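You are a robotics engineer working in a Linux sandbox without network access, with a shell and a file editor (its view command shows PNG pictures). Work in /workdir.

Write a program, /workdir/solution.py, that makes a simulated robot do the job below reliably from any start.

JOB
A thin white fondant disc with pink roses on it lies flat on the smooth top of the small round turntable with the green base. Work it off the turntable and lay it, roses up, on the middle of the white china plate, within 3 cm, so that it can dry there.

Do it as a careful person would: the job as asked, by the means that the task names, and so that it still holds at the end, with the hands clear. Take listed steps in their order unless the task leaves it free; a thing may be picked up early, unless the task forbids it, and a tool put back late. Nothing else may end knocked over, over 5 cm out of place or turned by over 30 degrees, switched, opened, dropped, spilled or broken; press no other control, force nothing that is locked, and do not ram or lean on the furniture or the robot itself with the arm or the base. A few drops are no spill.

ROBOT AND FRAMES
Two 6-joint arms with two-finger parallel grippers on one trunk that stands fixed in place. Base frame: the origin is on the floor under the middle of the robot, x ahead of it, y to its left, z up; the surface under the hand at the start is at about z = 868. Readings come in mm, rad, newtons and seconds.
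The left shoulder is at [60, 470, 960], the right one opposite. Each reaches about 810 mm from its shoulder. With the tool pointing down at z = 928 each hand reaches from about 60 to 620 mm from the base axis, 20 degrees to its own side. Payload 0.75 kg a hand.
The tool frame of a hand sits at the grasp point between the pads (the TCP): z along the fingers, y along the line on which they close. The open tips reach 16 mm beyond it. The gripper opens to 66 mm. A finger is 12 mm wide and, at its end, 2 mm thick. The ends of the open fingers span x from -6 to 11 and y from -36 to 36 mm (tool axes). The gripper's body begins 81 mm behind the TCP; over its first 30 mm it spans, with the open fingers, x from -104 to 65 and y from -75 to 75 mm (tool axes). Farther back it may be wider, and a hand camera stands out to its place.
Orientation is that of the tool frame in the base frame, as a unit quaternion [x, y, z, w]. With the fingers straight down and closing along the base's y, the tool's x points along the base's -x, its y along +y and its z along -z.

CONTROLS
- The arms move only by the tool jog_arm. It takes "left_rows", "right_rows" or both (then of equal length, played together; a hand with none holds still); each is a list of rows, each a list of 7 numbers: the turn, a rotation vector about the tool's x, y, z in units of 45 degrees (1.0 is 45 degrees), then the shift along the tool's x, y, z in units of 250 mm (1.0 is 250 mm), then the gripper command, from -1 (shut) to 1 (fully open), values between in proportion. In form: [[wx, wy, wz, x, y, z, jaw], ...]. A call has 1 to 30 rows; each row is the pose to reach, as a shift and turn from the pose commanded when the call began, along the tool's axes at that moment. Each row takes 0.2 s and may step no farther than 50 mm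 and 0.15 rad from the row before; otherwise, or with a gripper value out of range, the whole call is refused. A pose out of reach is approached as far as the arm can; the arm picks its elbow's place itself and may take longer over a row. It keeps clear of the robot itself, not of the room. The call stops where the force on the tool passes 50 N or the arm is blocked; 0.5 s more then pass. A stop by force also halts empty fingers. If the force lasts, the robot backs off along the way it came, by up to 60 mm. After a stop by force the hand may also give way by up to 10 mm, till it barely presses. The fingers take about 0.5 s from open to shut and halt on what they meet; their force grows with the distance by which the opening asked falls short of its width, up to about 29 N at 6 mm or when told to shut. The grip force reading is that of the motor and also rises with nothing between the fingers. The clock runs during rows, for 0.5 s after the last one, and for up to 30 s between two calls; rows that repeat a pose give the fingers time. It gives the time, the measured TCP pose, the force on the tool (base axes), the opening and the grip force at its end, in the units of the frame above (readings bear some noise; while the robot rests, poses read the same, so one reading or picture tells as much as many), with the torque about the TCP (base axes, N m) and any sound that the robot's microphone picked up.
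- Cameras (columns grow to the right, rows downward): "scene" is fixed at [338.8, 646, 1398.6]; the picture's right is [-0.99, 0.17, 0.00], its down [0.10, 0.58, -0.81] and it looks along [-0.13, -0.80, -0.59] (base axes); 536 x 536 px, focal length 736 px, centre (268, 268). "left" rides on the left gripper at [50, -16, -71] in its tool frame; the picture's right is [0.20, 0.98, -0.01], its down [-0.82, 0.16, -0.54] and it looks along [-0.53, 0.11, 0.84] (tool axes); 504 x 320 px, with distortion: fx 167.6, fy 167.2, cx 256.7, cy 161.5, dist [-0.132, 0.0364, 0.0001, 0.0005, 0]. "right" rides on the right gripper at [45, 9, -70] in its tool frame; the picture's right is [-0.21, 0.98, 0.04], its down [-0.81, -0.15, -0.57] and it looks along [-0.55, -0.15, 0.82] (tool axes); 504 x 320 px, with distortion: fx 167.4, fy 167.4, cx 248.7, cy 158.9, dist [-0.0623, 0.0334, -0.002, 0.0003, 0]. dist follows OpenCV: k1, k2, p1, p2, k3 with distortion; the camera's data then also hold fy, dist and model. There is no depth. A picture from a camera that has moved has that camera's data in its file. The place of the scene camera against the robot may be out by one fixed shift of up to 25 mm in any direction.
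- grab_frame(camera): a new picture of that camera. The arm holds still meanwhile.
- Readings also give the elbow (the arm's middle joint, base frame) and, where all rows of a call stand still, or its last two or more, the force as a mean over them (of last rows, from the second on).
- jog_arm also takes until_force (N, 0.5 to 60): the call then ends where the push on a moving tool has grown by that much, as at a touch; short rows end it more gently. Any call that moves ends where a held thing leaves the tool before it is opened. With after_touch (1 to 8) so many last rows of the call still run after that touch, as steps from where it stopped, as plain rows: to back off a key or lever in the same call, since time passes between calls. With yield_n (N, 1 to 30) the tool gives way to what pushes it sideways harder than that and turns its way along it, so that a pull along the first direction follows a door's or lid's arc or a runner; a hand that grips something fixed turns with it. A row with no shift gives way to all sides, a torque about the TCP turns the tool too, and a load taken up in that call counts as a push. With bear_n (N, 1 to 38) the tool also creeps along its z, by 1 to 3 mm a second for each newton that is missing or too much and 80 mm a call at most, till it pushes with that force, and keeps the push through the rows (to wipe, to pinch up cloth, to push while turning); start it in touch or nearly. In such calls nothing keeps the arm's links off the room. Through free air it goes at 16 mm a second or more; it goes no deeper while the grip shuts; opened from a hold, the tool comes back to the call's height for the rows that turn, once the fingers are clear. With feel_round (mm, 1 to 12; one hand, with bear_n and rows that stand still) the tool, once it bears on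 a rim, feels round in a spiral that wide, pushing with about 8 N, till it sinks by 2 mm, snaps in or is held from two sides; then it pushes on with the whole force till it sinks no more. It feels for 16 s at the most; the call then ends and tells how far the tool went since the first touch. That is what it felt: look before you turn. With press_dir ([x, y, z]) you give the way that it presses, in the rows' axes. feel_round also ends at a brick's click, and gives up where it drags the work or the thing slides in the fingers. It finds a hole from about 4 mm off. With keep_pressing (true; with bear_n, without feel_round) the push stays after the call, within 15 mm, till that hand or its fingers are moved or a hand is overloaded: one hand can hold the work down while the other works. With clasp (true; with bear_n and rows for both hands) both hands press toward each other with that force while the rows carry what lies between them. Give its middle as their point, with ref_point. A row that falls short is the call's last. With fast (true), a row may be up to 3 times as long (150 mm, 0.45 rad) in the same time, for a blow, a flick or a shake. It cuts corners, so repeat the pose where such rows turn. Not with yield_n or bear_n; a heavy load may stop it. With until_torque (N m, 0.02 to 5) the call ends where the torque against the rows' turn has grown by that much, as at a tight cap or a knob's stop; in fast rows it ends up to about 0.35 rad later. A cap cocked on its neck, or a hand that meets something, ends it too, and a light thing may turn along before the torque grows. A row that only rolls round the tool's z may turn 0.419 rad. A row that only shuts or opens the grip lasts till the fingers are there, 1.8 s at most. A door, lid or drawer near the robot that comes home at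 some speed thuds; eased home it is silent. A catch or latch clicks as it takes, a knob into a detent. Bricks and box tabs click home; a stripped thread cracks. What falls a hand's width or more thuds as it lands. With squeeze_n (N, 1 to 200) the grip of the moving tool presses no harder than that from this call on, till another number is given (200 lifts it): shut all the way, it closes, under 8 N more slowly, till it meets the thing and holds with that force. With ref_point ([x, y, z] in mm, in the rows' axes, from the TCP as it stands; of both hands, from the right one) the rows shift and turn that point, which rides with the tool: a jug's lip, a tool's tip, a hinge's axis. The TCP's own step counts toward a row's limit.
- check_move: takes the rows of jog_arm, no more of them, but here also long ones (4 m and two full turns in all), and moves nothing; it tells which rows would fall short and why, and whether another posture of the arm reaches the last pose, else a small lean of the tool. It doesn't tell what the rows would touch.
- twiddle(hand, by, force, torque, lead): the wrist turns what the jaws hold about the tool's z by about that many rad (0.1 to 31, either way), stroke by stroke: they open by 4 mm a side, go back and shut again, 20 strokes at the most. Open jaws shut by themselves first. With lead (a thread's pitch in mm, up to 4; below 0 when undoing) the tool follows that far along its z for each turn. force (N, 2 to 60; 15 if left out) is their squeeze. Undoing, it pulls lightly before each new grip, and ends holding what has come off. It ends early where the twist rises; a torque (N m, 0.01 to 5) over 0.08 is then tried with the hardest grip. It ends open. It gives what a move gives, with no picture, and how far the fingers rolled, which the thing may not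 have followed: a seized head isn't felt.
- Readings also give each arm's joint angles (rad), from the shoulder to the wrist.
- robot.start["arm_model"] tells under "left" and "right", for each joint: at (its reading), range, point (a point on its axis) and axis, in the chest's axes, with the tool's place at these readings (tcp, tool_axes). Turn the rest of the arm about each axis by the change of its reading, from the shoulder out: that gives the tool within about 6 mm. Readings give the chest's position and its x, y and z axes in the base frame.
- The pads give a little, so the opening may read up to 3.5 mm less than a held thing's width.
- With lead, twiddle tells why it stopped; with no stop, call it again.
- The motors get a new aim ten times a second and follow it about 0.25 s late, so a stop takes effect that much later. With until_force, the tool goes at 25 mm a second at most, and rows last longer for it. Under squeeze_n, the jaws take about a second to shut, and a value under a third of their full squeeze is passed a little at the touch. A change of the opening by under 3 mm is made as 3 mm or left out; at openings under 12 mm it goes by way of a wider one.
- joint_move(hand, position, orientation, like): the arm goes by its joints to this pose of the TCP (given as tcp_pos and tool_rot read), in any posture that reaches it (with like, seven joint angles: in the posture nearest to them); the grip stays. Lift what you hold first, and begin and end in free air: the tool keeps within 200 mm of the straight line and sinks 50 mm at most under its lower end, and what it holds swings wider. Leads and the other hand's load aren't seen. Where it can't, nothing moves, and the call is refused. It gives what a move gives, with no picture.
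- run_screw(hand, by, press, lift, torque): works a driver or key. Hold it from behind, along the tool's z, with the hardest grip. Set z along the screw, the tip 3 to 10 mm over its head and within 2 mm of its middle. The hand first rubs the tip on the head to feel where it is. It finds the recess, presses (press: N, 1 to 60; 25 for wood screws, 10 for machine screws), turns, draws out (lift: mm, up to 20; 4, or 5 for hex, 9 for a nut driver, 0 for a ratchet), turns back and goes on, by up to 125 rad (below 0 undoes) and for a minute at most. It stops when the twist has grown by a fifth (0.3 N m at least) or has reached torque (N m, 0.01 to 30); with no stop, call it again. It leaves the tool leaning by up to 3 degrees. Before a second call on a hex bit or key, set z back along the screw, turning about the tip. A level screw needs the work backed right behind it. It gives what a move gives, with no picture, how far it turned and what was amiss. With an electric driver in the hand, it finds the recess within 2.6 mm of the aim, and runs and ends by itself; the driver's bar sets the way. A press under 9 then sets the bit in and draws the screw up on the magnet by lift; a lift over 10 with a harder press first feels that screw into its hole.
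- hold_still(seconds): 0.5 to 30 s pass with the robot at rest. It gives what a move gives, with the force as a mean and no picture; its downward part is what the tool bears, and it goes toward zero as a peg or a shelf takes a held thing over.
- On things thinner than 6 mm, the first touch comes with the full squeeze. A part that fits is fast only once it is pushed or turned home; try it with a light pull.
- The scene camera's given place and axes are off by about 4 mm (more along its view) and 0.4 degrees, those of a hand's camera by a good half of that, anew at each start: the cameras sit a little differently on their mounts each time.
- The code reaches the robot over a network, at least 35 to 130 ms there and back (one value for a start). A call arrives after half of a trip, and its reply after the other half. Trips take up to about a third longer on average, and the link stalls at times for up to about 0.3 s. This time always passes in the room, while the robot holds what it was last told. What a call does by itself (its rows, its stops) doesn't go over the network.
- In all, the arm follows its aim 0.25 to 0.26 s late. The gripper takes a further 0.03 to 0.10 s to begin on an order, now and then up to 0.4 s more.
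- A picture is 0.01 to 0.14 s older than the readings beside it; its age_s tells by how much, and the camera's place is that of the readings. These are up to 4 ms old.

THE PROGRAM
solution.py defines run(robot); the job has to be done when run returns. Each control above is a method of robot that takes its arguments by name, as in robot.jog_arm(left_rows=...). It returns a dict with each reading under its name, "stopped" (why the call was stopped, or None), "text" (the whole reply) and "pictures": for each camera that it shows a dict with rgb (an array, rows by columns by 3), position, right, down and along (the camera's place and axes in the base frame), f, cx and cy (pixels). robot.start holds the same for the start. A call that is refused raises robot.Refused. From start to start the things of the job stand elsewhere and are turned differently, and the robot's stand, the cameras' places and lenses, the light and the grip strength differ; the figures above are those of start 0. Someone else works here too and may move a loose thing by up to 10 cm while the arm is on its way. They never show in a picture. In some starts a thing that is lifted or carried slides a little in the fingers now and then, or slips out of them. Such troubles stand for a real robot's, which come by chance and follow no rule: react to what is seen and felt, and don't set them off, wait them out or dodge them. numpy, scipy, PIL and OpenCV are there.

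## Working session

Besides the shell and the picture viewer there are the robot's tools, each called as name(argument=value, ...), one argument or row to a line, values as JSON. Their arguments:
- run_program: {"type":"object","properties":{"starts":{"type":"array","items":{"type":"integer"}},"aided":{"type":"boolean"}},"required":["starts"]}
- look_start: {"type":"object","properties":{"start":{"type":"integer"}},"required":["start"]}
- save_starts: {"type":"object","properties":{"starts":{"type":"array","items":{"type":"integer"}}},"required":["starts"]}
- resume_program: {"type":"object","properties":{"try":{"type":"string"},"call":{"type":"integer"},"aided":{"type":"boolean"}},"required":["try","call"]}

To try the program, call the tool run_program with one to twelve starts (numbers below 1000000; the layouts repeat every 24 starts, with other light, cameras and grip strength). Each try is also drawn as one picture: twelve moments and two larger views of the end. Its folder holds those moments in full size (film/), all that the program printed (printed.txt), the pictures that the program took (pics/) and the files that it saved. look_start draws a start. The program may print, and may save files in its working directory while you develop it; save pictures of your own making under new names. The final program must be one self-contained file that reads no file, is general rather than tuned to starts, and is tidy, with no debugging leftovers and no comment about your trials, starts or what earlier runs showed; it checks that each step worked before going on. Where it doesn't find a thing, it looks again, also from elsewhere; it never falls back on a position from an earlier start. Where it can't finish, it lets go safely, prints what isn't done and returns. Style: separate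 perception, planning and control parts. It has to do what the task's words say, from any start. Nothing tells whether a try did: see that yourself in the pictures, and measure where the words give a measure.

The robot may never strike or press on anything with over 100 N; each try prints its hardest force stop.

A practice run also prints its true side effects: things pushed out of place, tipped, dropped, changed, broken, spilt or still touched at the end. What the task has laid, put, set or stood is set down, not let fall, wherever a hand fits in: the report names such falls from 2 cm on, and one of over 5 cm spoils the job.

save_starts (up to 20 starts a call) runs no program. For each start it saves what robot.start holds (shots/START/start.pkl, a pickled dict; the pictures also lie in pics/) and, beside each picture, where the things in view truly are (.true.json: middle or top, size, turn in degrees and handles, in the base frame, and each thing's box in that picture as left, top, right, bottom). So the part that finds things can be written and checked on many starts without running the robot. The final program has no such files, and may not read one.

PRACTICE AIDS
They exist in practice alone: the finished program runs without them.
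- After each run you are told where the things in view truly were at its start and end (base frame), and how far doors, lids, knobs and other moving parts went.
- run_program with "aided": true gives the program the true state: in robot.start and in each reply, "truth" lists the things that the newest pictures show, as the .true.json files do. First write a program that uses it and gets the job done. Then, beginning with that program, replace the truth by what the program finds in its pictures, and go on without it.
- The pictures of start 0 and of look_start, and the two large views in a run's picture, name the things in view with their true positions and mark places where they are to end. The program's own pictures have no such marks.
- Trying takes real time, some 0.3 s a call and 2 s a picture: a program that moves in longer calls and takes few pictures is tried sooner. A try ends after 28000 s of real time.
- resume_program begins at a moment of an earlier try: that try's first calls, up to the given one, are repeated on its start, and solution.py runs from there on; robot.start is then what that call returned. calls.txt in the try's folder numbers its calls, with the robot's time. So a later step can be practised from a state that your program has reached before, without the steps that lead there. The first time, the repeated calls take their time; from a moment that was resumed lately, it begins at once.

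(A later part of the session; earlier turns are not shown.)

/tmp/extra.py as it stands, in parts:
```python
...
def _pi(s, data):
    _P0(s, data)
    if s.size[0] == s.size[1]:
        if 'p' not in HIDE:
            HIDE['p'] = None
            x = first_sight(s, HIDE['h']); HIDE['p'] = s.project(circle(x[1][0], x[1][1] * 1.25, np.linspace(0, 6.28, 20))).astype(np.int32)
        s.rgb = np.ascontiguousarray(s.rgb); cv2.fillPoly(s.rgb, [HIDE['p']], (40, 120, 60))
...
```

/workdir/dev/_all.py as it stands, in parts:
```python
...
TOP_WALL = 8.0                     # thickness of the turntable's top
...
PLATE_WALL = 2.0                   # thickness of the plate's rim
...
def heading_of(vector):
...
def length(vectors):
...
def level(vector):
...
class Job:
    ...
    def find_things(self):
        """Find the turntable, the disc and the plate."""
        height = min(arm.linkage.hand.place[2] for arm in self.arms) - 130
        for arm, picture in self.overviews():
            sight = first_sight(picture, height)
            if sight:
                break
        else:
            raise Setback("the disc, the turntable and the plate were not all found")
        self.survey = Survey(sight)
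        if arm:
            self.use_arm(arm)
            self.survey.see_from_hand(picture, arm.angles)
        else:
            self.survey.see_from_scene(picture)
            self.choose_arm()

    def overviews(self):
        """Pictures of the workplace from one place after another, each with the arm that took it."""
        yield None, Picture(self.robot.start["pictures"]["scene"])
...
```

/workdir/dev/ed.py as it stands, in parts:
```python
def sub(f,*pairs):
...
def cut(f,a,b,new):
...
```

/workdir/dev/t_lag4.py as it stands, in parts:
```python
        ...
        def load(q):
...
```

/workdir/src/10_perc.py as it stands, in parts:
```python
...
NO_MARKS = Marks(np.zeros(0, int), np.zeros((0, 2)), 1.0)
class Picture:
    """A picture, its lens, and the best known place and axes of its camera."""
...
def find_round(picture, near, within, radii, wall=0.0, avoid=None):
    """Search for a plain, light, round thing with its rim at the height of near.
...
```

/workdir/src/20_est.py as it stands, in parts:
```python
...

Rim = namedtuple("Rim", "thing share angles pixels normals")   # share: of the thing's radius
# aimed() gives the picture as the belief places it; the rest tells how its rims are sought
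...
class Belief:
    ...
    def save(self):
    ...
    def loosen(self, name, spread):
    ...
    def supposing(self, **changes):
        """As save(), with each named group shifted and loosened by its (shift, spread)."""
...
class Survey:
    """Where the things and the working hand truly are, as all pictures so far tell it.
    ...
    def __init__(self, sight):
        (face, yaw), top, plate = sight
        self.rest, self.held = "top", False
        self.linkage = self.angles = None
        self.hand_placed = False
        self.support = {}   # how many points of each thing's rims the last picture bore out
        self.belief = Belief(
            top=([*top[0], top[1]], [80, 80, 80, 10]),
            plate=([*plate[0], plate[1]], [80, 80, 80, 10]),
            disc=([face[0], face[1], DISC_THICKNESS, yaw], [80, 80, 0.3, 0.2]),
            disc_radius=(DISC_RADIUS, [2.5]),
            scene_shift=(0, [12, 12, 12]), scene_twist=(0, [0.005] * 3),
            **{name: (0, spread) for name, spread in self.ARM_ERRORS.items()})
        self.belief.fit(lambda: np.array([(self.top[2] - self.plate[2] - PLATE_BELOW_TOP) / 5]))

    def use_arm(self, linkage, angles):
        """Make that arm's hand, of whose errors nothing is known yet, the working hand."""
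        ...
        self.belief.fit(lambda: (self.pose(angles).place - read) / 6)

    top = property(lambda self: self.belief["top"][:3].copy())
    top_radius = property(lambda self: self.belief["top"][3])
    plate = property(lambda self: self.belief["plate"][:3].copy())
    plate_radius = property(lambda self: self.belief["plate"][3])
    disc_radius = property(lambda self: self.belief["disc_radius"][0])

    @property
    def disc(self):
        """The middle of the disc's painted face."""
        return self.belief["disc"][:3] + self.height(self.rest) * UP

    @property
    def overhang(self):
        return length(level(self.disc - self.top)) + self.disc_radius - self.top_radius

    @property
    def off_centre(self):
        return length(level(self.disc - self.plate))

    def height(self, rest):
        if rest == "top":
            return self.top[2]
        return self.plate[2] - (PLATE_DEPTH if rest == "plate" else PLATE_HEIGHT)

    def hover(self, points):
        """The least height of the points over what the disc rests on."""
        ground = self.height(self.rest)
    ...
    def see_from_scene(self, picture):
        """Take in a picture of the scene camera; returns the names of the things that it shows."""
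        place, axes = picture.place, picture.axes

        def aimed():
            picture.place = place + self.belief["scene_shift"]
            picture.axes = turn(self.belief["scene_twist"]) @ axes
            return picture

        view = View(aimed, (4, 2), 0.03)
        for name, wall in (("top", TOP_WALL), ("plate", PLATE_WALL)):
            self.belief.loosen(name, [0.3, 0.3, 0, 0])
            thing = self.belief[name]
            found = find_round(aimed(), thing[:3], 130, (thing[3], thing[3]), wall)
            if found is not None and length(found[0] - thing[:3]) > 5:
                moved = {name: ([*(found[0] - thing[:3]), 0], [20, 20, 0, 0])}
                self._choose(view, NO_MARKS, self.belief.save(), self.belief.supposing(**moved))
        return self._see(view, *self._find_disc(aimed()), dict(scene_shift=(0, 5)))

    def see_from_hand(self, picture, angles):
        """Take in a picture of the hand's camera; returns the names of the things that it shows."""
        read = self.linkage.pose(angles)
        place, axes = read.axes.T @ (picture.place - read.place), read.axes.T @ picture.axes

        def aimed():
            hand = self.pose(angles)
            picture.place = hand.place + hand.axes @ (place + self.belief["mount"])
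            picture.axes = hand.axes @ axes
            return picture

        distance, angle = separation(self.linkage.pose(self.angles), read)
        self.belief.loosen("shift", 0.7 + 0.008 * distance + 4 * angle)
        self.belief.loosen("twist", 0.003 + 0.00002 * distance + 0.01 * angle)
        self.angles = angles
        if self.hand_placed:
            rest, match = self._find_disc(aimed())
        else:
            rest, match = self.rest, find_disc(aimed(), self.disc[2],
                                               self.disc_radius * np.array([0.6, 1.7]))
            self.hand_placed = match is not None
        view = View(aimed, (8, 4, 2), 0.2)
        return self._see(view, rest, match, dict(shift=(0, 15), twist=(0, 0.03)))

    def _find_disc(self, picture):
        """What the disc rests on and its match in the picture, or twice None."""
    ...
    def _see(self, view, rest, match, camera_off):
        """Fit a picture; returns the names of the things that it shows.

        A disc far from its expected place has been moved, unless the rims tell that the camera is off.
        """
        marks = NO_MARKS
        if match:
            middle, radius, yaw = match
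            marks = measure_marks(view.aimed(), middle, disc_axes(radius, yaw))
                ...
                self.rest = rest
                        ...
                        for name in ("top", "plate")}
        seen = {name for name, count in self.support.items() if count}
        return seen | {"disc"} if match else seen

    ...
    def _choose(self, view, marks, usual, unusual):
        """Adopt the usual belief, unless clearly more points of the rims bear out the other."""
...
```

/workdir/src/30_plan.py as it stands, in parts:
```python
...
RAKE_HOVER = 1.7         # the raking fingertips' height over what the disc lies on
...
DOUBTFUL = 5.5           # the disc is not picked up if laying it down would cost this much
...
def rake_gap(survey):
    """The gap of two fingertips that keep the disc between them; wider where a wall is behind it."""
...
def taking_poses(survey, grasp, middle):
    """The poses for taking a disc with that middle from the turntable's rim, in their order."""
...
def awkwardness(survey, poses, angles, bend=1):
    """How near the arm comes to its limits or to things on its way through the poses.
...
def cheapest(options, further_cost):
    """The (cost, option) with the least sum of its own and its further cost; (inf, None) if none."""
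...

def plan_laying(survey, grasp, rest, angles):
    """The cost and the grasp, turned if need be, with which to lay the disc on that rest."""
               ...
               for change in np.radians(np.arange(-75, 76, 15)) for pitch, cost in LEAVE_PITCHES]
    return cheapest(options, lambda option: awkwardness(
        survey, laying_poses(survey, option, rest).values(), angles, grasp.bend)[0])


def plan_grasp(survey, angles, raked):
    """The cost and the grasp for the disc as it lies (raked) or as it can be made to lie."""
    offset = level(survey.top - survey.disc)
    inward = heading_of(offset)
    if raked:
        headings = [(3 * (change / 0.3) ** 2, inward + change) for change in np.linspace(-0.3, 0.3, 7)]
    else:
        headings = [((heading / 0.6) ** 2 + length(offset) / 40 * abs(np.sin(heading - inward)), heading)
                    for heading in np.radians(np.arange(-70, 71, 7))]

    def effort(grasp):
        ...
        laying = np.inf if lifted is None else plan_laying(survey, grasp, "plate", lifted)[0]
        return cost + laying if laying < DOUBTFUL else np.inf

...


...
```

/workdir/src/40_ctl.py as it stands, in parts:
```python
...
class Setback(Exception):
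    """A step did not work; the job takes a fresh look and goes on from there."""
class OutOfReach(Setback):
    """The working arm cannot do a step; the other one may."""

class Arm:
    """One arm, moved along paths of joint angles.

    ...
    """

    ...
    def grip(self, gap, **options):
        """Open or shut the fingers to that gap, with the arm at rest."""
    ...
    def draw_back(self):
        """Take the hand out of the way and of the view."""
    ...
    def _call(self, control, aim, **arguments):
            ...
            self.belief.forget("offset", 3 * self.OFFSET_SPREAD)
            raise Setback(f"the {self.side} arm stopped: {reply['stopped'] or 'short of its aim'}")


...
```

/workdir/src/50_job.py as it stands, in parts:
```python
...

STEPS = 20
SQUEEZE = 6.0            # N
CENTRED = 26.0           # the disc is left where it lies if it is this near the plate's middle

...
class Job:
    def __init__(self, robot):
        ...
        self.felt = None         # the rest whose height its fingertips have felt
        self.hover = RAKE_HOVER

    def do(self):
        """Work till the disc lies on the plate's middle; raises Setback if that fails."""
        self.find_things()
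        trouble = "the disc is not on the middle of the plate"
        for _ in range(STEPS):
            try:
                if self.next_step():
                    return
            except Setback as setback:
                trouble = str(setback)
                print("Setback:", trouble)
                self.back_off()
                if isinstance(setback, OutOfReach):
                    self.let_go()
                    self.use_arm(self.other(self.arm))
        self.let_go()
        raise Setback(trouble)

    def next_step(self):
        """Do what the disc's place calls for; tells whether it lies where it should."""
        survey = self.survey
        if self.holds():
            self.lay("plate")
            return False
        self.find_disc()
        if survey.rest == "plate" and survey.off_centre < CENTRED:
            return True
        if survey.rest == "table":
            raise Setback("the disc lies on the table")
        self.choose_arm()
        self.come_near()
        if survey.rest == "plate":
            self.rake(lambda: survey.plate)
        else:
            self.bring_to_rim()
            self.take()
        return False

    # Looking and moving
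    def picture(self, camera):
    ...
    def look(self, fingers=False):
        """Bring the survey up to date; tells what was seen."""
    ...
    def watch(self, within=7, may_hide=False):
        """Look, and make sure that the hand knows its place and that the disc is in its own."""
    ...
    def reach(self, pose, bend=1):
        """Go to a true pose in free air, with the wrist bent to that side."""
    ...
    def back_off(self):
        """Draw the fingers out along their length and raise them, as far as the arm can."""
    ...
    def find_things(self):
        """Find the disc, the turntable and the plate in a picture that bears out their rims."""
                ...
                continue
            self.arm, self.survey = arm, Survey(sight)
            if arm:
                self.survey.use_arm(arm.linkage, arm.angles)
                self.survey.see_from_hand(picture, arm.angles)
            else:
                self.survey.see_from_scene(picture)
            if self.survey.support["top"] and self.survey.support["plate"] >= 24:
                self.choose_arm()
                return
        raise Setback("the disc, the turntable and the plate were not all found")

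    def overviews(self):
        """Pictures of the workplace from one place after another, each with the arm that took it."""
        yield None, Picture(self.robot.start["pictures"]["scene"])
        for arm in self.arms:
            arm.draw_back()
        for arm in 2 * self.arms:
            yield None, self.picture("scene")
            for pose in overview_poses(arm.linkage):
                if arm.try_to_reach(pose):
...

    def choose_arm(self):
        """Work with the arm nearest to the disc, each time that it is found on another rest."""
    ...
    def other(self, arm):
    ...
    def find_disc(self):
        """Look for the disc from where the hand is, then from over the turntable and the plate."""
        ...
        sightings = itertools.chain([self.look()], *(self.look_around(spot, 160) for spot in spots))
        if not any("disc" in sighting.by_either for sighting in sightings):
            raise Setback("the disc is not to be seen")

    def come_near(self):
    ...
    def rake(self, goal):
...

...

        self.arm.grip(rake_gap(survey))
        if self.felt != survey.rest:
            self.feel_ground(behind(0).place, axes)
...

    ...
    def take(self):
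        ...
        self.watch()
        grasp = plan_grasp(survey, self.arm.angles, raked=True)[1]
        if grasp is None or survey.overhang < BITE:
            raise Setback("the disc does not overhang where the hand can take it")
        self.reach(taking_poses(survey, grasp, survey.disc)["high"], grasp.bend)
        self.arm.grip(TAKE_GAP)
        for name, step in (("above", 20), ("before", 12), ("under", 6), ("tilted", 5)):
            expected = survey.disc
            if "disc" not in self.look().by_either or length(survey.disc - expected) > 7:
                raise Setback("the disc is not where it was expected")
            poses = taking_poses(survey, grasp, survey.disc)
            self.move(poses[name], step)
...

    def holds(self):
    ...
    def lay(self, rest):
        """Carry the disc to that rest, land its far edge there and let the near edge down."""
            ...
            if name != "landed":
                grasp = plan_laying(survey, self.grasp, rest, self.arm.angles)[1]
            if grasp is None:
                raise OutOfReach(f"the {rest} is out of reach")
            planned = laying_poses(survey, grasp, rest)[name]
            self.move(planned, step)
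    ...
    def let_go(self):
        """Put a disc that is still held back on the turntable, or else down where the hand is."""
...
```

```bash
cd /workdir && sed -n 25,75p runs/020_start8/out.txt | cut -c1-200 | sed -E 's/tilt 0 //; s/corr \[[^]]*\]//' ; echo; grep -A4 '^ 69 look' runs/020_start3/out.txt | cut -c1-120; cd dev; python3 - <<'E'
import pickle
L=pickle.load(open('../runs/020_start3/log.pkl','rb'))
for i in (70,71,74,75,76): print(i,L[i][0],L[i][2].get('right_tcp_pos'),[l[:260] for l in L[i][2]['text'].split('\n') if 'reach' in l])
E
cat /workdir/runs/01[2-7]_start*/out.txt | grep ' look ' | cut -c10-28 | sort | uniq -c
```

```text
 45 move rake/stroke    [-14.7 -22.1   3.4] err [ 1.7 -0.1 -0.1] gap 33.0
 47 look stroke/watch   d   top d [-49.5 -32.2] oh-3.3 tip1.6  | (61 31 0) | m10 (0 0 0) TRUE d[-28.  17.   8.] top[444.0, 349.0] spin 3.0
 48 move rake/stroke    [-25.9 -25.4   3.3] err [-0.6 -0.3  0. ] gap 33.0
 50 look stroke/watch   d   top d [-62.7 -35.1] oh9.6 tip2.3  | (61 28 0) | m10 (0 0 0) TRUE d[-41.  15.   8.] top[444.0, 349.0] spin 7.2
 51 move rake/stroke    [-34.7 -28.    2.7] err [-0.5 -0.7  0.2] gap 33.0
 53 look stroke/watch   dt  top d [-77.4 -34.9] oh22.0 tip1.4  | (61 28 0) | m10 (0 0 8) TRUE d[-50.  12.   8.] top[444.0, 349.0] spin 10.4
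 54 move rake/shift     [-35.5 -24.1   6.3] err [-0.1  0.6 -0.8] gap 33.0
 55 move rake/shift     [-35.6 -23.5  60.5] err [-0.4  2.  -4.4] gap 33.0
 57 look take/watch     d   top d [-77.4 -34.8] oh22.0 tip55.4  | (61 29 0) | m7 (0 0 0) TRUE d[-50.  12.   8.] top[444.0, 349.0] spin 10.4
    plan_grasp {'raked': True} (0.45, (24, 27, 1, 1))
 58 move take/reach     [-105.4  -47.4   96.8] err [-0.6  0.6 -1.6] gap 33.0
 59 grip 34.0 -> 33.0 0.2
 61 look take           d   top d [-77.3 -35.1] oh21.9 tip80.5  | (61 29 0) | m8 (0 0 0) TRUE d[-50.  12.   8.] top[444.0, 349.0] spin 10.4
 62 move take           [-115.3  -52.2   46.8] err [-0.3  2.2  0.5] gap 33.0
 64 look take           dt  top d [-77.1 -34.3] oh21.8 tip32.1  | (61 29 0) | m6 (0 0 11) TRUE d[-50.  12.   8.] top[444.0, 349.0] spin 10.4
 65 move take           [-115.1  -51.4    7.8] err [-0.3 -0.1  1. ] gap 33.0
 67 look take           d   top d [-77.1 -34.3] oh21.8 tip-7.4  | (61 29 0) | mc (0 0 0) TRUE d[-50.  12.   8.] top[444.0, 349.0] spin 10.4
 68 move take           [-91.4 -40.7   1.8] err [-1.5  0.5 -0.3] gap 33.3
 70 look take           dt  top d [-65.2 -31.1] oh9.7 tip-14.1  | (61 29 0) | m3 (0 0 8) (0 0 0) (0 0 8) TRUE d[-48.  16.   8.] top[454.0, 350.0] spin 7.1
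Setback: the disc is not where it was expected
 71 move back_off/shift [-117.   -51.1   15.3] err [ 0.1  0.8 -0.6] gap 33.0
 72 move back_off/shift [-116.9  -50.3   65. ] err [-0.4 -1.5 -0.2] gap 33.0
 74 look find_disc      d   top d [-64.9 -30.6] oh9.2 tip48.8  | (61 29 0) | m5 (0 0 0) TRUE d[-48.  16.   8.] top[454.0, 350.0] spin 7.1
 75 move k_around/reach [-66.1 -30.6 106.5] err [1.3 0.7 1.5] gap 33.0
 77 look r>/look_around d   top d [-64.8 -30.7] oh9.2 tip108.1  | (61 29 0) (61 29 0) (61 29 0) | m9 (0 0 0) TRUE d[-48.  16.   8.] top[454.0, 350.0] spin 7.1
 78 move k_around/reach [-55.6 -30.7  57.6] err [ 0.7  1.4 -0.7] gap 33.0
 80 look r>/look_around dp  top d [-64.8 -31. ] oh9.3 tip55.0  | (61 29 0) | m9 (11 0 0) TRUE d[-48.  16.   8.] top[454.0, 350.0] spin 7.1
    plan_grasp {'raked': False} (1.32, (21, 34, 1, 1))
    plan_raking {} (array([-9.8,  0.4, -2.1]), array([ 2.1, -0.1, -9.8]))
 81 grip 32.231217981610044 -> 33.0 0.0
 82 move ng_to_rim/rake [-18.5 -33.   23. ] err [-0.3  0.7  0.7] gap 33.0
 84 look rake/watch     d   top d [-64.8 -31. ] oh9.3 tip21.4  | (61 27 0) | m7 (0 0 0) TRUE d[-48.  16.   8.] top[454.0, 350.0] spin 7.1
 85 move ng_to_rim/rake [-18.5 -33.1  10. ] err [-0.1 -0.6  1.3] gap 33.0
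 87 look rake/watch     d   top d [-64.7 -31. ] oh9.2 tip10.0  | (61 25 0) | m7 (0 0 0) TRUE d[-48.  16.   8.] top[454.0, 350.0] spin 7.1
 88 move ng_to_rim/rake [-18.4 -33.    2.7] err [-1.7 -0.5 -1.6] gap 33.0
 90 look rake/watch     d   top d [-64.6 -30.9] oh9.2 tip-0.0  | (61 26 0) (61 27 0) (61 26 0) | m7 (0 0 0) TRUE d[-48.  16.   8.] top[454.0, 350.0] spin 7.1
 91 move rake/stroke    [-29.4 -32.5   2.7] err [ 0.4 -1.  -0.4] gap 33.0
 93 look stroke/watch   d   top d [-70.6 -39.4] oh18.4 tip0.8  | (61 26 0) | m8 (0 0 0) TRUE d[-54.   7.   8.] top[454.0, 350.0] spin 18.2
Setback: the disc has strayed from the fingertips
 94 move back_off/shift [-35.1 -33.   31.2] err [ 0.4 -0.4  1.5] gap 33.0
 95 move back_off/shift [-34.7 -33.4  65. ] err [ 0.6 -0.9  0.7] gap 33.0
 97 look find_disc      d   top d [-70.6 -39.5] oh18.5 tip64.7  | (61 29 0) | m7 (0 0 0) TRUE d[-54.   7.   8.] top[454.0, 350.0] spin 18.2
 98 move k_around/reach [-71.9 -39.5 106.5] err [ 1.1  0.5 -0.3] gap 33.0
100 look r>/look_around d   top d [-70.6 -39.5] oh18.4 tip105.8  | (61 29 0) | m8 (0 0 0) TRUE d[-54.   7.   8.] top[454.0, 350.0] spin 18.2
101 move k_around/reach [-61.4 -39.5  57.6] err [-0.8 -0.2  0.6] gap 33.0
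103 look r>/look_around dp  top d [-70.7 -39.5] oh18.5 tip57.1  | (61 29 0) | m10 (11 0 0) TRUE d[-54.   7.   8.] top[454.0, 350.0] spin 18.2
    plan_grasp {'raked': True} (0.77, (29, 34, 1, 1))
105 look take/watch     dp  top d [-70.6 -39.4] oh18.5 tip57.2  | (61 29 0) | m10 (11 0 0) TRUE d[-54.   7.   8.] top[454.0, 350.0] spin 18.2
    plan_grasp {'raked': True} (0.77, (29, 34, 1, 1))
106 move take/reach     [-96.4 -53.8  94.3] err [-1.4 -0.5 -2.2] gap 33.0
107 grip 34.0 -> 33.0 0.1

 69 look take           pt  top d [-45.2 -40.2] oh19.5 tip-10.3 corr [-0.2  0.1 -1.2] | (32 22 0) (31 0 0) (34 22 0) | (
Setback: the disc is not where it was expected
 73 look find_disc      dpt top d [-45.3 -40.1] oh19.5 tip4.3 corr [-0.9 -0.2  0.6] | (34 22 0) (34 0 0) (34 22 0) | m4 
Setback: the right arm stopped: short of its aim
 76 move back_off/shift [-89.6 -76.1  65. ] err [-0.6 -1.4  3.5] gap 33.8
70 jog_arm [283.8, -167.6, 828.0] ["right hand out of reach, approached as far as the arm can: row 5 (row 5: the arm would meet the robot's body; short by 5.0 mm and 0.0 rad)"]
71 jog_arm [284.3, -166.9, 831.2] ["right hand out of reach, approached as far as the arm can: row 2 (row 2: the arm would meet the robot's body; short by 14.0 mm and 0.0 rad)"]
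74 jog_arm [284.2, -165.3, 836.9] ["right hand out of reach, approached as far as the arm can: row 2 (row 2: the arm would meet the robot's body; short by 6.0 mm and 0.105 rad)"]
75 jog_arm [284.8, -163.6, 842.6] ["right hand out of reach, approached as far as the arm can: row 2 (row 2: the arm would meet the robot's body; short by 9.0 mm and 0.0 rad)"]
76 jog_arm [283.2, -164.4, 878.6] []
     20 find_disc          
     16 find_disc      dp  
     83 find_disc      dpt 
     18 find_disc      dt  
     10 find_disc      p   
     11 find_disc      pt  
      9 find_disc      t   
     11 l_ground/watch dp  
     94 l_ground/watch dpt 
    115 l_ground/watch dt  
      5 l_ground/watch pt  
      2 l_ground/watch t   
      7 lay                
    120 lay            p   
     11 lay            pt  
     41 lay            t   
     12 let_go/lay     t   
      1 r>/look_around dp  
    277 r>/look_around dpt 
     20 r>/look_around dt  
      2 rake/watch     d   
     11 rake/watch     dp  
    139 rake/watch     dpt 
    154 rake/watch     dt  
      1 rake/watch     t   
      5 stroke/watch   d   
     19 stroke/watch   dp  
    161 stroke/watch   dpt 
    169 stroke/watch   dt  
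      1 take           d   
    149 take           dpt 
     36 take           dt  
      2 take           t   
      1 take/watch     dp  
     43 take/watch     dpt 
      6 take/watch     dt  
      1 take/watch     pt  
```

```bash
cd /workdir && python3 - <<'E'
import glob,re,collections,numpy as np
D=collections.defaultdict(list)
for f in sorted(glob.glob('runs/01[2-7]_start*/out.txt')):
    for l in open(f):
        if l[4:8]!='look': continue
        rest=l[28:].split()[0];h=re.findall(r'\((\d+) (\d+) (\d+)\)',l.split('|')[-1])[-1];h=list(map(int,h))
        s=h[0] if rest=='plate' else h[1]+h[2]
        D[l[9:23],rest].append(s)
        if s<16 and l[9:12] not in('fin','lay','let') and rest=='top': print(f,l[:34],h)
for k,v in D.items(): print(k,len(v),np.percentile(v,[0,2,10,50]))
E
grep -n -B3 '!!' runs/020_start8/out.txt | head -20 | cut -c1-170
```

```text
runs/012_start10/out.txt  32 look rake/watch     dt  top d  [0, 11, 0]
runs/012_start10/out.txt  35 look rake/watch     dt  top d  [0, 14, 0]
runs/012_start8/out.txt   6 look r>/look_around dpt top d  [24, 7, 0]
runs/012_start8/out.txt   9 look r>/look_around dpt top d  [22, 8, 0]
runs/012_start8/out.txt  12 look r>/look_around dpt top d  [9, 15, 0]
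runs/012_start8/out.txt  16 look rake/watch     dpt top d  [13, 7, 0]
runs/012_start8/out.txt  19 look l_ground/watch dp  top d  [11, 0, 0]
runs/012_start8/out.txt  22 look l_ground/watch dpt top d  [10, 7, 0]
runs/012_start8/out.txt  32 look rake/watch     dpt top d  [9, 10, 0]
runs/012_start8/out.txt  38 look rake/watch     dpt top d  [10, 9, 0]
runs/012_start8/out.txt  41 look rake/watch     dpt top d  [10, 7, 0]
runs/012_start8/out.txt  44 look rake/watch     dpt top d  [9, 7, 0]
runs/012_start8/out.txt  47 look rake/watch     dpt top d  [7, 9, 0]
runs/012_start8/out.txt  50 look rake/watch     d   top d  [0, 0, 0]
runs/012_start8/out.txt  54 look take/watch     dp  top d  [12, 0, 0]
runs/012_start8/out.txt  58 look take           dt  top d  [0, 8, 0]
runs/012_start8/out.txt  61 look take           dt  top d  [0, 10, 0]
runs/012_start8/out.txt  64 look take           t   top d  [0, 13, 0]
runs/012_start8/out.txt  67 look take           dt  top d  [0, 12, 0]
runs/014_start8/out.txt   6 look r>/look_around dpt top d  [24, 7, 0]
runs/014_start8/out.txt   9 look r>/look_around dpt top d  [23, 8, 0]
runs/014_start8/out.txt  17 look l_ground/watch dp  top d  [8, 0, 0]
runs/014_start8/out.txt  20 look l_ground/watch dp  top d  [10, 0, 0]
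runs/014_start8/out.txt  23 look l_ground/watch dp  top d  [10, 0, 0]
runs/014_start8/out.txt  26 look l_ground/watch dp  top d  [9, 0, 0]
runs/014_start8/out.txt  30 look rake/watch     dp  top d  [11, 0, 0]
runs/014_start8/out.txt  33 look rake/watch     dp  top d  [10, 0, 0]
runs/014_start8/out.txt  36 look rake/watch     d   top d  [0, 0, 0]
runs/014_start8/out.txt  39 look stroke/watch   d   top d  [0, 0, 0]
runs/014_start8/out.txt  42 look stroke/watch   dp  top d  [11, 0, 0]
runs/014_start8/out.txt  45 look stroke/watch   d   top d  [0, 0, 0]
runs/014_start8/out.txt  76 look stroke/watch   dpt top d  [10, 14, 0]
runs/014_start8/out.txt  87 look take           dt  top d  [0, 10, 0]
runs/014_start8/out.txt  90 look take           d   top d  [0, 0, 0]
runs/014_start8/out.txt  93 look take           t   top d  [0, 14, 0]
runs/014_start8/out.txt  96 look take           dt  top d  [0, 13, 0]
runs/017_start101/out.txt  36 look rake/watch     dpt top d  [21, 11, 0]
('find_disc     ', 'top') 93 [ 0.  0.  0. 64.]
('r>/look_around', 'top') 216 [  7.   15.3  68.  107. ]
('rake/watch    ', 'top') 274 [ 0.   7.  32.3 62. ]
('l_ground/watch', 'top') 207 [ 0.    0.84 38.   64.  ]
('take/watch    ', 'top') 51 [  0.  24. 104. 115.]
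('take          ', 'top') 188 [ 0.   11.48 35.   61.  ]
('lay           ', 'top') 179 [0. 0. 0. 0.]
('find_disc     ', 'plate') 74 [ 0.  0.  0. 43.]
('stroke/watch  ', 'top') 319 [ 0.   21.24 45.8  65.  ]
('r>/look_around', 'plate') 82 [27.   29.62 32.   51.5 ]
('l_ground/watch', 'plate') 20 [17.   18.14 20.   29.5 ]
('rake/watch    ', 'plate') 33 [ 0.   0.  13.2 23. ]
('stroke/watch  ', 'plate') 35 [ 0.  0.  0. 19.]
('let_go/lay    ', 'top') 12 [41.   43.86 54.   67.5 ]
166-229 look take           d   top d [-80.  -28.9] oh23.0 tip28.1 corr [ 0.5 -0.8 -0.4] | (46 29 0) | m6 (0 0 0) TRUE d[ -90. -213.  -63.] tilt 0 top[472.0, 551.0] spin 
167-230 move take           [-116.4  -46.6    5.3] err [-0.1  1.1 10.8] gap 33.0
168-232 look take           d   top d [-80.1 -28.9] oh23.0 tip2.0 corr [-1.1 -0.   0.6] | (46 29 0) | m5 (0 0 0) TRUE d[ -90. -213.  -63.] tilt 0 top[472.0, 551.0] spin 4
169:   !! call 233 stopped in row 5 (left hand): the force on the tool passed its limit at 65 N (the readings are from after the stop); the commanded pose is now the meas
--
185-252 look take           d   top d [-79.2 -28.3] oh21.8 tip28.2 corr [-0.4 -0.3 -0. ] | (47 29 0) (47 29 0) (47 29 0) | m5 (0 0 0) TRUE d[ -90. -213.  -63.] tilt 0 top
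186-253 move take           [-117.3  -41.9    5.3] err [-0.3 -0.3 11.7] gap 33.6
187-255 look take           d   top d [-79.2 -28.4] oh21.8 tip2.3 corr [-0.7 -0.1  0.3] | (46 29 0) (46 29 0) (46 29 0) | m5 (0 0 0) TRUE d[ -90. -213.  -63.] tilt 0 top[
188:   !! call 256 stopped in row 5 (left hand): the force on the tool passed its limit at 50 N (the readings are from after the stop); the commanded pose is now the meas
--
204-275 look take           d   top d [-78.5 -28.3] oh21.1 tip27.5 corr [-0.2 -0.4  0. ] | (47 29 0) (47 29 0) (47 29 0) | m6 (0 0 0) TRUE d[ -90. -213.  -63.] tilt 0 top
205-276 move take           [-116.6  -42.1    5.3] err [-0.6  0.4 11.1] gap 33.3
206-278 look take           d   top d [-78.6 -28.4] oh21.2 tip2.2 corr [-2.8 -0.7  0.7] | (46 29 0) (46 29 0) (46 29 0) | m5 (0 0 0) TRUE d[ -90. -213.  -63.] tilt 0 top[
207:   !! call 279 stopped in row 5 (left hand): the force on the tool passed its limit at 58 N (the readings are from after the stop); the commanded pose is now the meas
--
223-298 look take           d   top d [-78.  -28.4] oh20.6 tip27.4 corr [ 0.2  0.  -1.3] | (46 29 0) (46 29 0) (46 29 0) | m5 (0 0 0) TRUE d[ -90. -213.  -63.] tilt 0 top
224-299 move take           [-116.1  -42.2    5.3] err [-0.6  0.6 11.3] gap 33.3
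225-301 look take           d   top d [-78.  -28.4] oh20.6 tip1.9 corr [-0.8 -0.2  0.2] | (45 29 0) (45 29 0) (45 29 0) | m5 (0 0 0) TRUE d[ -90. -213.  -63.] tilt 0 top[
226:   !! call 302 stopped in row 5 (left hand): the force on the tool passed its limit at 50 N (the readings are from after the stop); the commanded pose is now the meas
--
```

```bash
cd /workdir/dev && R=../runs/014_start8; python3 mont.py 3 1 $R/ov_006l.jpg $R/ov_009l.jpg $R/ov_017l.jpg $R/ov_036l.jpg $R/ov_090l.jpg ../runs/012_start10/ov_032l.jpg; grep -E '^ +(3|6|9|14|17|36|49|52|55|90) look' $R/out.txt | cut -c1-170
```

```text
  3 look find_disc          top d [-14.6  17.7] oh-24.4 tip70.0 corr [-0.1 -0.9  0.3] | m5 (58 40 0) | (0 0 0) 
  6 look r>/look_around dpt top d [-15.1  18.1] oh-25.4 tip180.8 corr [24.1 31.8 18.9] | m5 (57 40 0) | m5 (24 7 0) TRUE d[-15.  19.   8.] tilt 0 top[444.0, 349.0] spin 0
  9 look r>/look_around dpt top d [-15.3  18.5] oh-25.8 tip109.6 corr [0.5 4.4 5.7] | m5 (57 39 0) | m5 (23 8 0) TRUE d[-15.  19.   8.] tilt 0 top[444.0, 349.0] spin 0.0
 17 look l_ground/watch dp  top d [-15.3  18.7] oh-25.9 tip22.0 corr [-0.2  0.3  1. ] | m3 (58 20 0) | m8 (8 0 0) TRUE d[-15.  19.   8.] tilt 0 top[444.0, 349.0] spin 0.0
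 36 look rake/watch     d   top d [-15.5  18.5] oh-25.9 tip0.6 corr [-0.1  0.3  0.1] | mc (58 18 0) | m8 (0 0 0) TRUE d[-15.  19.   8.] tilt 0 top[444.0, 349.0] spin -0.2
 52 look rake/watch     dpt top d [ 0.6 -1.7] oh-48.0 tip22.6 corr [0.4 0.7 0.8] | m3 (58 21 0) | m7 (20 18 0) TRUE d[ 1. -2.  8.] tilt 0 top[444.0, 349.0] spin -0.2
 55 look rake/watch     dpt top d [ 0.7 -1.9] oh-47.6 tip9.7 corr [ 0.6 -0.5  0.2] | (58 20 0) | m7 (18 19 0) TRUE d[ 1. -2.  8.] tilt 0 top[444.0, 349.0] spin -0.2
 90 look take           d   top d [-71.  -17.6] oh23.7 tip31.6 corr [-0.6 -2.1  0.2] | m5 (58 26 0) | m3 (0 0 0) TRUE d[-73. -18.   8.] tilt 0 top[444.0, 349.0] spin -0.6
```

View /workdir/dev/v.png

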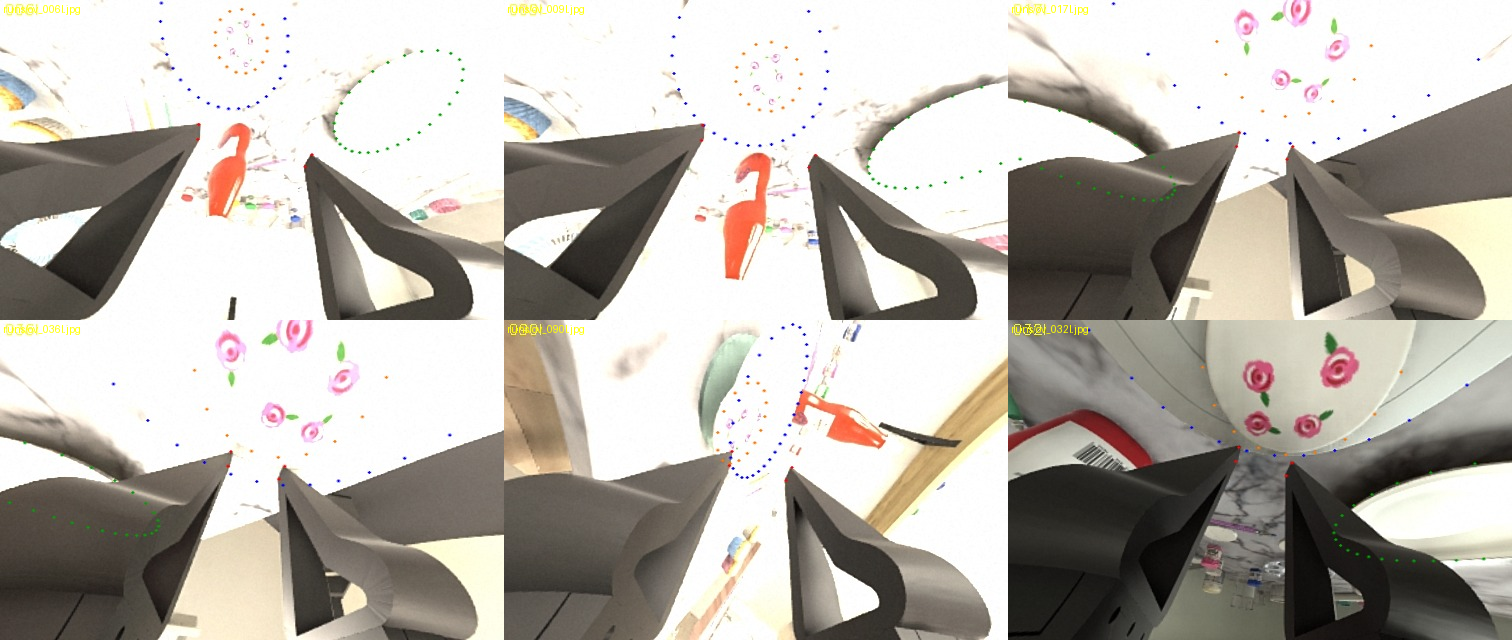

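```bash
cd /workdir/dev && python3 - <<'E'
from ed import *
# estimation
sub('src/20_est.py',
('''        self.hand_placed = False
        self.support = {}   # how many points of each thing's rims the last picture bore out
''','''        self.hand_placed = self.scene_placed = False
        self.support = {}         # how many points of each thing's rims the last picture bore out
        self.seen_seat = np.inf   # the seat in the last picture that showed the disc and its rest
'''),
('''    @property
    def overhang(self):
        return length(level(self.disc - self.top)) + self.disc_radius - self.top_radius

    @property
    def off_centre(self):
        return length(level(self.disc - self.plate))
''','''    @property
    def seat(self):
        """The disc's offset from the middle of the plate, if it lies there, or else of the top."""
        return level(self.disc - (self.plate if self.rest == "plate" else self.top))

    @property
    def sure_of_seat(self):
        return self.rest == "table" or length(self.seat - self.seen_seat) < 4

    @property
    def overhang(self):
        return length(self.seat) + self.disc_radius - self.top_radius
'''))
cut('src/20_est.py','''        for name, wall in (("top", TOP_WALL), ("plate", PLATE_WALL)):''','    def see_from_hand','''        for name, wall in (("top", TOP_WALL), ("plate", PLATE_WALL)):
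            self.belief.loosen(name, [0.3, 0.3, 0, 0])
            thing = self.belief[name]
            found = find_round(aimed(), thing[:3], 130, (thing[3], thing[3]), wall)
            if found is not None and length(found[0] - thing[:3]) > 5:
                self._choose(view, NO_MARKS, self.belief.save(),
                             self._displaced(name, found[0] - thing[:3]))
        seen = self._see(view, *self._find_disc(aimed()), dict(scene_shift=(0, 5)))
        self.scene_placed = self.scene_placed or max(self.support.values()) >= WELL_SEEN
        return seen

    def _displaced(self, name, offset):
        """The belief if that thing has moved with its load; at first, if the scene camera is off."""
        if not self.scene_placed:
            return self.belief.supposing(scene_shift=(-offset, 25))
        change = [*offset, 0], [20, 20, 0, 0]
        moved = (name, "disc") if name == self.rest and not self.held else (name,)
        return self.belief.supposing(**dict.fromkeys(moved, change))

''')
sub('src/20_est.py',('''        seen = {name for name, count in self.support.items() if count}
''','''        if match and self.support.get(self.rest, 0) >= WELL_SEEN / 2:
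            self.seen_seat = self.seat
        seen = {name for name, count in self.support.items() if count}
'''),
('''Rim = namedtuple(''','''WELL_SEEN = 24   # so many points of a rim are no chance match

Rim = namedtuple('''))
# planning
sub('src/30_plan.py',
('''def plan_laying(survey, grasp, rest, angles):''','''def mistrust(grasp, tried):
    """The cost of a grasp whose like has been tried more than once already."""
    alike = sum(other.flip == grasp.flip and other.pitch == grasp.pitch
                and abs(other.heading - grasp.heading) < 0.35 for other in tried)
    return 1.5 * max(alike - 1, 0)


def plan_laying(survey, grasp, rest, angles, tried=()):'''),
('''    return cheapest(options, lambda option: awkwardness(
        survey, laying_poses''','''    return cheapest(options, lambda option: mistrust(option, tried) + awkwardness(
        survey, laying_poses'''),
('def plan_grasp(survey, angles, raked):','def plan_grasp(survey, angles, raked, tried=()):'),
('''        return cost + laying if laying < DOUBTFUL else np.inf''','''        return cost + laying + mistrust(grasp, tried) if laying < DOUBTFUL else np.inf'''),
('''    offset = level(survey.top - survey.disc)
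    inward = heading_of(offset)
''','''    offset, inward = length(survey.seat), heading_of(-survey.seat)
'''),('length(offset) / 40 * abs','offset / 40 * abs'))
# control
sub('src/40_ctl.py',('''class Arm:
''','''class Mismatch(Setback):
    """What is seen or felt does not agree with the survey."""


class Arm:
'''),
('''            raise Setback(f"the {self.side} arm stopped: {reply['stopped'] or 'short of its aim'}")
''','''            if reply["stopped"]:
                raise Mismatch(f"the {self.side} arm met something")
            raise Setback(f"the {self.side} arm fell short of its aim")
'''))
# job
cut('src/50_job.py','        self.hover = RAKE_HOVER\n\n    def do','        if survey.rest == "table":','''        self.hover = RAKE_HOVER
        self.tried = []          # the grasps used so far, for taking and for laying

    def do(self):
        """Work till the disc lies on the plate's middle; raises Setback if that fails."""
        self.find_things()
        setbacks = []
        for _ in range(STEPS):
            try:
                if self.next_step():
                    return
            except Setback as setback:
                print("Setback:", setback)
                setbacks.append(setback)
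                self.back_off()
                if sum(isinstance(each, Mismatch) for each in setbacks) > MISMATCHES:
                    break
                self.recover(setback)
        self.let_go()
        raise Setback("the disc is not on the middle of the plate")

    def recover(self, setback):
        if isinstance(setback, OutOfReach):
            self.let_go()
            self.use_arm(self.other(self.arm))
        elif isinstance(setback, Mismatch) and not self.holds():
            self.arm.draw_back()
            with contextlib.suppress(Setback):
                if self.survey.rest == "top":
                    self.find_things()

    def next_step(self):
        """Do what the disc's place calls for; tells whether it lies where it should."""
        survey = self.survey
        if self.holds():
            self.lay("plate")
            return False
        self.find_disc()
        if survey.rest == "plate" and length(survey.seat) < CENTRED:
            return True
''')
sub('src/50_job.py',('STEPS = 20\n','STEPS, MISMATCHES = 20, 2   # at most\n'),
('SQUEEZE = 6.0            # N\nCENTRED = 26.0           #','SQUEEZE = 6.0               # N\nCENTRED = 26.0              #'),
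('''            self.arm, self.survey = arm, Survey(sight)
            if arm:
                self.survey.use_arm(arm.linkage, arm.angles)
                self.survey.see_from_hand(picture, arm.angles)
            else:
                self.survey.see_from_scene(picture)
            if self.survey.support["top"] and self.survey.support["plate"] >= 24:
                self.choose_arm()
''','''            survey = Survey(sight)
            if arm:
                survey.use_arm(arm.linkage, arm.angles)
                survey.see_from_hand(picture, arm.angles)
            else:
                survey.see_from_scene(picture)
            if survey.sure_of_seat and survey.support["plate"] >= WELL_SEEN:
                self.survey, self.arm, self.chosen_for, self.felt = survey, arm, None, None
                self.choose_arm()
'''),
('''        yield None, Picture(self.robot.start["pictures"]["scene"])
''','''        yield None, self.picture("scene")
'''),
('''        if not any("disc" in sighting.by_either for sighting in sightings):
            raise Setback("the disc is not to be seen")
''','''        if not any("disc" in sighting.by_either and survey.sure_of_seat for sighting in sightings):
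            raise Mismatch("the disc and what it lies on are not to be seen")
'''),
('''    @property
    def hand(self):''','''    def check_seat(self):
        if not self.survey.sure_of_seat:
            raise Setback("no picture has shown how far the disc is from the rim")

    @property
    def hand(self):'''),
('''        self.arm.grip(rake_gap(survey))
''','''        self.check_seat()
        self.arm.grip(rake_gap(survey))
'''),
('''        grasp = plan_grasp(survey, self.arm.angles, raked=True)[1]
''','''        grasp = plan_grasp(survey, self.arm.angles, raked=True, tried=self.tried)[1]
'''),
('''        self.reach(taking_poses(survey, grasp, survey.disc)["high"], grasp.bend)
''','''        self.tried.append(grasp)
        self.reach(taking_poses(survey, grasp, survey.disc)["high"], grasp.bend)
'''),
('''            expected = survey.disc
            if "disc" not in self.look().by_either or length(survey.disc - expected) > 7:
                raise Setback("the disc is not where it was expected")
''','''            self.watch(may_hide=name != "above")
            self.check_seat()
'''),
('''        survey = self.survey
        self.look()
''','''        survey, tried = self.survey, self.tried
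        self.look()
'''),
('''                grasp = plan_laying(survey, self.grasp, rest, self.arm.angles)[1]
            if grasp is None:
                raise OutOfReach(f"the {rest} is out of reach")
''','''                grasp = plan_laying(survey, self.grasp, rest, self.arm.angles, tried)[1]
            if grasp is None:
                raise OutOfReach(f"the {rest} is out of reach")
            self.tried = tried + [grasp]
'''))
E
# mask: irregular patch without a circular outline
python3 - <<'E'
s=open('/tmp/extra.py').read().replace("x[1][1] * 1.25, np.linspace(0, 6.28, 20)","x[1][1] * 1.5, np.linspace(0.785, 7.07, 5)")
open('/tmp/extra.py','w').write(s)
E
./build.sh dev "$(cat /tmp/extra.py)"
```

```text
(no output)
```

run_program(
  starts=[3,8,10,12],
  aided=true,
)

```text
start 3: the program ran to its end; ended at 126 s after 96 calls; force stops 0; side effects: none; picture: runs/021_start3/film.png
truly, at the start (base frame, mm): pink rose topper middle [374.0, -92.0, 811.0], turned -38.0 degrees; side plate middle [334.0, 138.0, 775.0], turned -3.0 degrees; turntable plate middle [383.0, -69.0, 804.0], turned to -0.0 degrees (shut 0.0, open 360.0); icing turntable middle [383.0, -69.0, 783.0], turned -94.0 degrees; green liner brush middle [565.0, -190.0, 770.0], turned 179.0 degrees; orange wash brush middle [567.0, -233.0, 770.0], turned 175.0 degrees; part-painted topper middle [571.0, 167.0, 768.0], turned -124.0 degrees; pink dusting brush middle [570.0, -276.0, 770.0], turned 171.0 degrees; gold dust pan middle [696.0, -34.0, 773.0], turned -41.0 degrees; paint palette middle [655.0, 233.0, 773.0], turned -109.0 degrees; cupcake middle [514.0, -450.0, 795.0]
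truly, at the end (base frame, mm): pink rose topper middle [335.0, 142.0, 774.0], turned -38.0 degrees; side plate middle [334.0, 138.0, 775.0], turned -3.0 degrees; turntable plate middle [383.0, -69.0, 804.0], turned to -0.7 degrees (shut 0.0, open 360.0); icing turntable middle [383.0, -69.0, 783.0], turned -94.0 degrees; part-painted topper middle [571.0, 167.0, 768.0], turned -124.0 degrees; purple paintbrush middle [609.0, 49.0, 770.0], turned -60.0 degrees; plain topper middle [675.0, 79.0, 768.0], turned -108.0 degrees; paint palette middle [655.0, 233.0, 773.0], turned -109.0 degrees; green liner brush middle [565.0, -190.0, 770.0], turned 179.0 degrees
truly, parts that move: turntable plate turns from 0 (shut) to 360 (open) degrees: -0 at the start, -1.3 to 6.8 on the way, -0.7 at the end
Set: found at call 8 {'top': 37, 'plate': 34} [393.4 -75.4 799.1] [346.3 138.3 770.3]
The disc lies on the middle of the plate.

start 8: the program ran to its end; ended at 373 s after 272 calls; force stops 0; side effects: none; picture: runs/021_start8/film.png
truly, at the start (base frame, mm): pink rose topper middle [429.0, 368.0, 1016.0], turned -71.0 degrees; side plate middle [456.0, 674.0, 972.0], turned -73.0 degrees
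truly, at the end (base frame, mm): pink rose topper middle [390.0, 324.0, 1016.0], turned -48.0 degrees; side plate middle [456.0, 674.0, 972.0], turned -73.0 degrees; part-painted topper middle [630.0, 635.0, 963.0], turned -60.0 degrees; washing-up liquid middle [622.0, 392.0, 1086.0], turned -28.0 degrees; turntable plate middle [444.0, 349.0, 1008.0], turned to 34.6 degrees (shut 0.0, open 360.0); purple paintbrush middle [679.0, 512.0, 965.0], turned -53.0 degrees; icing turntable middle [444.0, 349.0, 981.0], turned -87.0 degrees; paint palette middle [773.0, 704.0, 969.0], turned -62.0 degrees; plain topper middle [751.0, 535.0, 963.0], turned -51.0 degrees; fondant lump middle [614.0, 973.0, 972.0]
truly, parts that move: turntable plate turns from 0 (shut) to 360 (open) degrees: 0 at the start, -2.2 to 34.6 on the way, 34.6 at the end
Set: found at call 33 {'top': 16, 'plate': 26} [ 422.2  331.4 1028.4] [445.4 624.8 999.5]
Setback: no picture has shown how far the disc is from the rim
Setback: the disc has strayed from the fingertips
Setback: the disc and what it lies on are not to be seen
Set: found at call 133 {'top': 13, 'plate': 25} [ 425.1  326.7 1033. ] [ 437.   610.5 1004.6]
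Setback: the disc has strayed from the fingertips
Setback: the disc and what it lies on are not to be seen
Setback: the disc and what it lies on are not to be seen
Not done: the disc is not on the middle of the plate

start 10: the program ran to its end; ended at 138 s after 131 calls; force stops 0; side effects: none; picture: runs/021_start10/film.png
truly, at the start (base frame, mm): pink rose topper middle [416.0, 428.0, 1046.0], turned 117.0 degrees; side plate middle [385.0, 667.0, 1002.0], turned -117.0 degrees; turntable plate middle [394.0, 397.0, 1038.0], turned to 0.0 degrees (shut 0.0, open 360.0); icing turntable middle [394.0, 397.0, 1011.0], turned -86.0 degrees; washing-up liquid middle [606.0, 370.0, 1120.0], turned 71.0 degrees; green liner brush middle [616.0, 286.0, 995.0], turned -173.0 degrees; purple paintbrush middle [631.0, 563.0, 995.0], turned -53.0 degrees; orange wash brush middle [625.0, 238.0, 995.0], turned -177.0 degrees; part-painted topper middle [578.0, 683.0, 993.0], turned -100.0 degrees; pink dusting brush middle [634.0, 190.0, 995.0], turned 179.0 degrees; plain topper middle [687.0, 573.0, 993.0], turned -36.0 degrees; gold dust pan middle [739.0, 378.0, 998.0], turned -127.0 degrees
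truly, at the end (base frame, mm): pink rose topper middle [380.0, 666.0, 1000.0], turned 103.0 degrees; side plate middle [385.0, 667.0, 1002.0], turned -117.0 degrees; turntable plate middle [394.0, 397.0, 1038.0], turned to 1.1 degrees (shut 0.0, open 360.0); icing turntable middle [394.0, 397.0, 1011.0], turned -86.0 degrees; washing-up liquid middle [606.0, 370.0, 1120.0], turned 71.0 degrees; green liner brush middle [616.0, 286.0, 995.0], turned -173.0 degrees; orange wash brush middle [625.0, 238.0, 995.0], turned -177.0 degrees; pink dusting brush middle [634.0, 190.0, 995.0], turned 179.0 degrees; purple paintbrush middle [631.0, 563.0, 995.0], turned -53.0 degrees
truly, parts that move: turntable plate turns from 0 (shut) to 360 (open) degrees: 0 at the start, -0.9 to 1.3 on the way, 1.1 at the end
Set: found at call 9 {'top': 100, 'plate': 26} [ 371.3  379.  1057.3] [ 375.8  622.4 1029.1]
Setback: no picture has shown how far the disc is from the rim
Setback: the disc is not where it was expected
The disc lies on the middle of the plate.

start 12: the program ran to its end; ended at 143 s after 128 calls; force stops 0; side effects: none; picture: runs/021_start12/film.png
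truly, at the start (base frame, mm): pink rose topper middle [422.0, -118.0, 826.0], turned 109.0 degrees; side plate middle [357.0, 107.0, 790.0], turned 145.0 degrees; turntable plate middle [393.0, -130.0, 819.0], turned to 0.0 degrees (shut 0.0, open 360.0); icing turntable middle [393.0, -130.0, 798.0], turned -91.0 degrees; part-painted topper middle [566.0, 110.0, 783.0], turned -114.0 degrees; green liner brush middle [577.0, -241.0, 785.0], turned -178.0 degrees; orange wash brush middle [582.0, -283.0, 785.0], turned 178.0 degrees; pink dusting brush middle [587.0, -325.0, 785.0], turned 174.0 degrees; plain topper middle [626.0, 51.0, 783.0], turned -87.0 degrees; purple paintbrush middle [609.0, -3.0, 785.0], turned -58.0 degrees; paint palette middle [679.0, 185.0, 788.0], turned -91.0 degrees; fondant lump middle [580.0, 404.0, 792.0]
truly, at the end (base frame, mm): pink rose topper middle [360.0, 108.0, 789.0], turned 163.0 degrees; side plate middle [357.0, 107.0, 790.0], turned 145.0 degrees; turntable plate middle [393.0, -130.0, 819.0], turned to 4.0 degrees (shut 0.0, open 360.0); icing turntable middle [393.0, -130.0, 798.0], turned -91.0 degrees; part-painted topper middle [566.0, 110.0, 783.0], turned -114.0 degrees; purple paintbrush middle [609.0, -3.0, 785.0], turned -58.0 degrees; plain topper middle [626.0, 51.0, 783.0], turned -87.0 degrees; paint palette middle [679.0, 185.0, 788.0], turned -91.0 degrees; green liner brush middle [577.0, -241.0, 785.0], turned -178.0 degrees; fondant lump middle [580.0, 404.0, 792.0]; pink lid middle [737.0, 39.0, 812.0], turned -64.0 degrees
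truly, parts that move: turntable plate turns from 0 (shut) to 360 (open) degrees: 0 at the start, 0 to 6.5 on the way, 4 at the end; window sash turns from 0 (shut) to 80 (open) degrees: 0 at the start, 0 to 0 on the way, 0 at the end; window handle turns from 0 (shut) to 90 (open) degrees: 0 at the start, 0 to 0 on the way, 0 at the end
Set: found at call 17 {'top': 47, 'plate': 53} [ 406.8 -132.2  811.3] [381.  116.6 782.2]
The disc lies on the middle of the plate.
```

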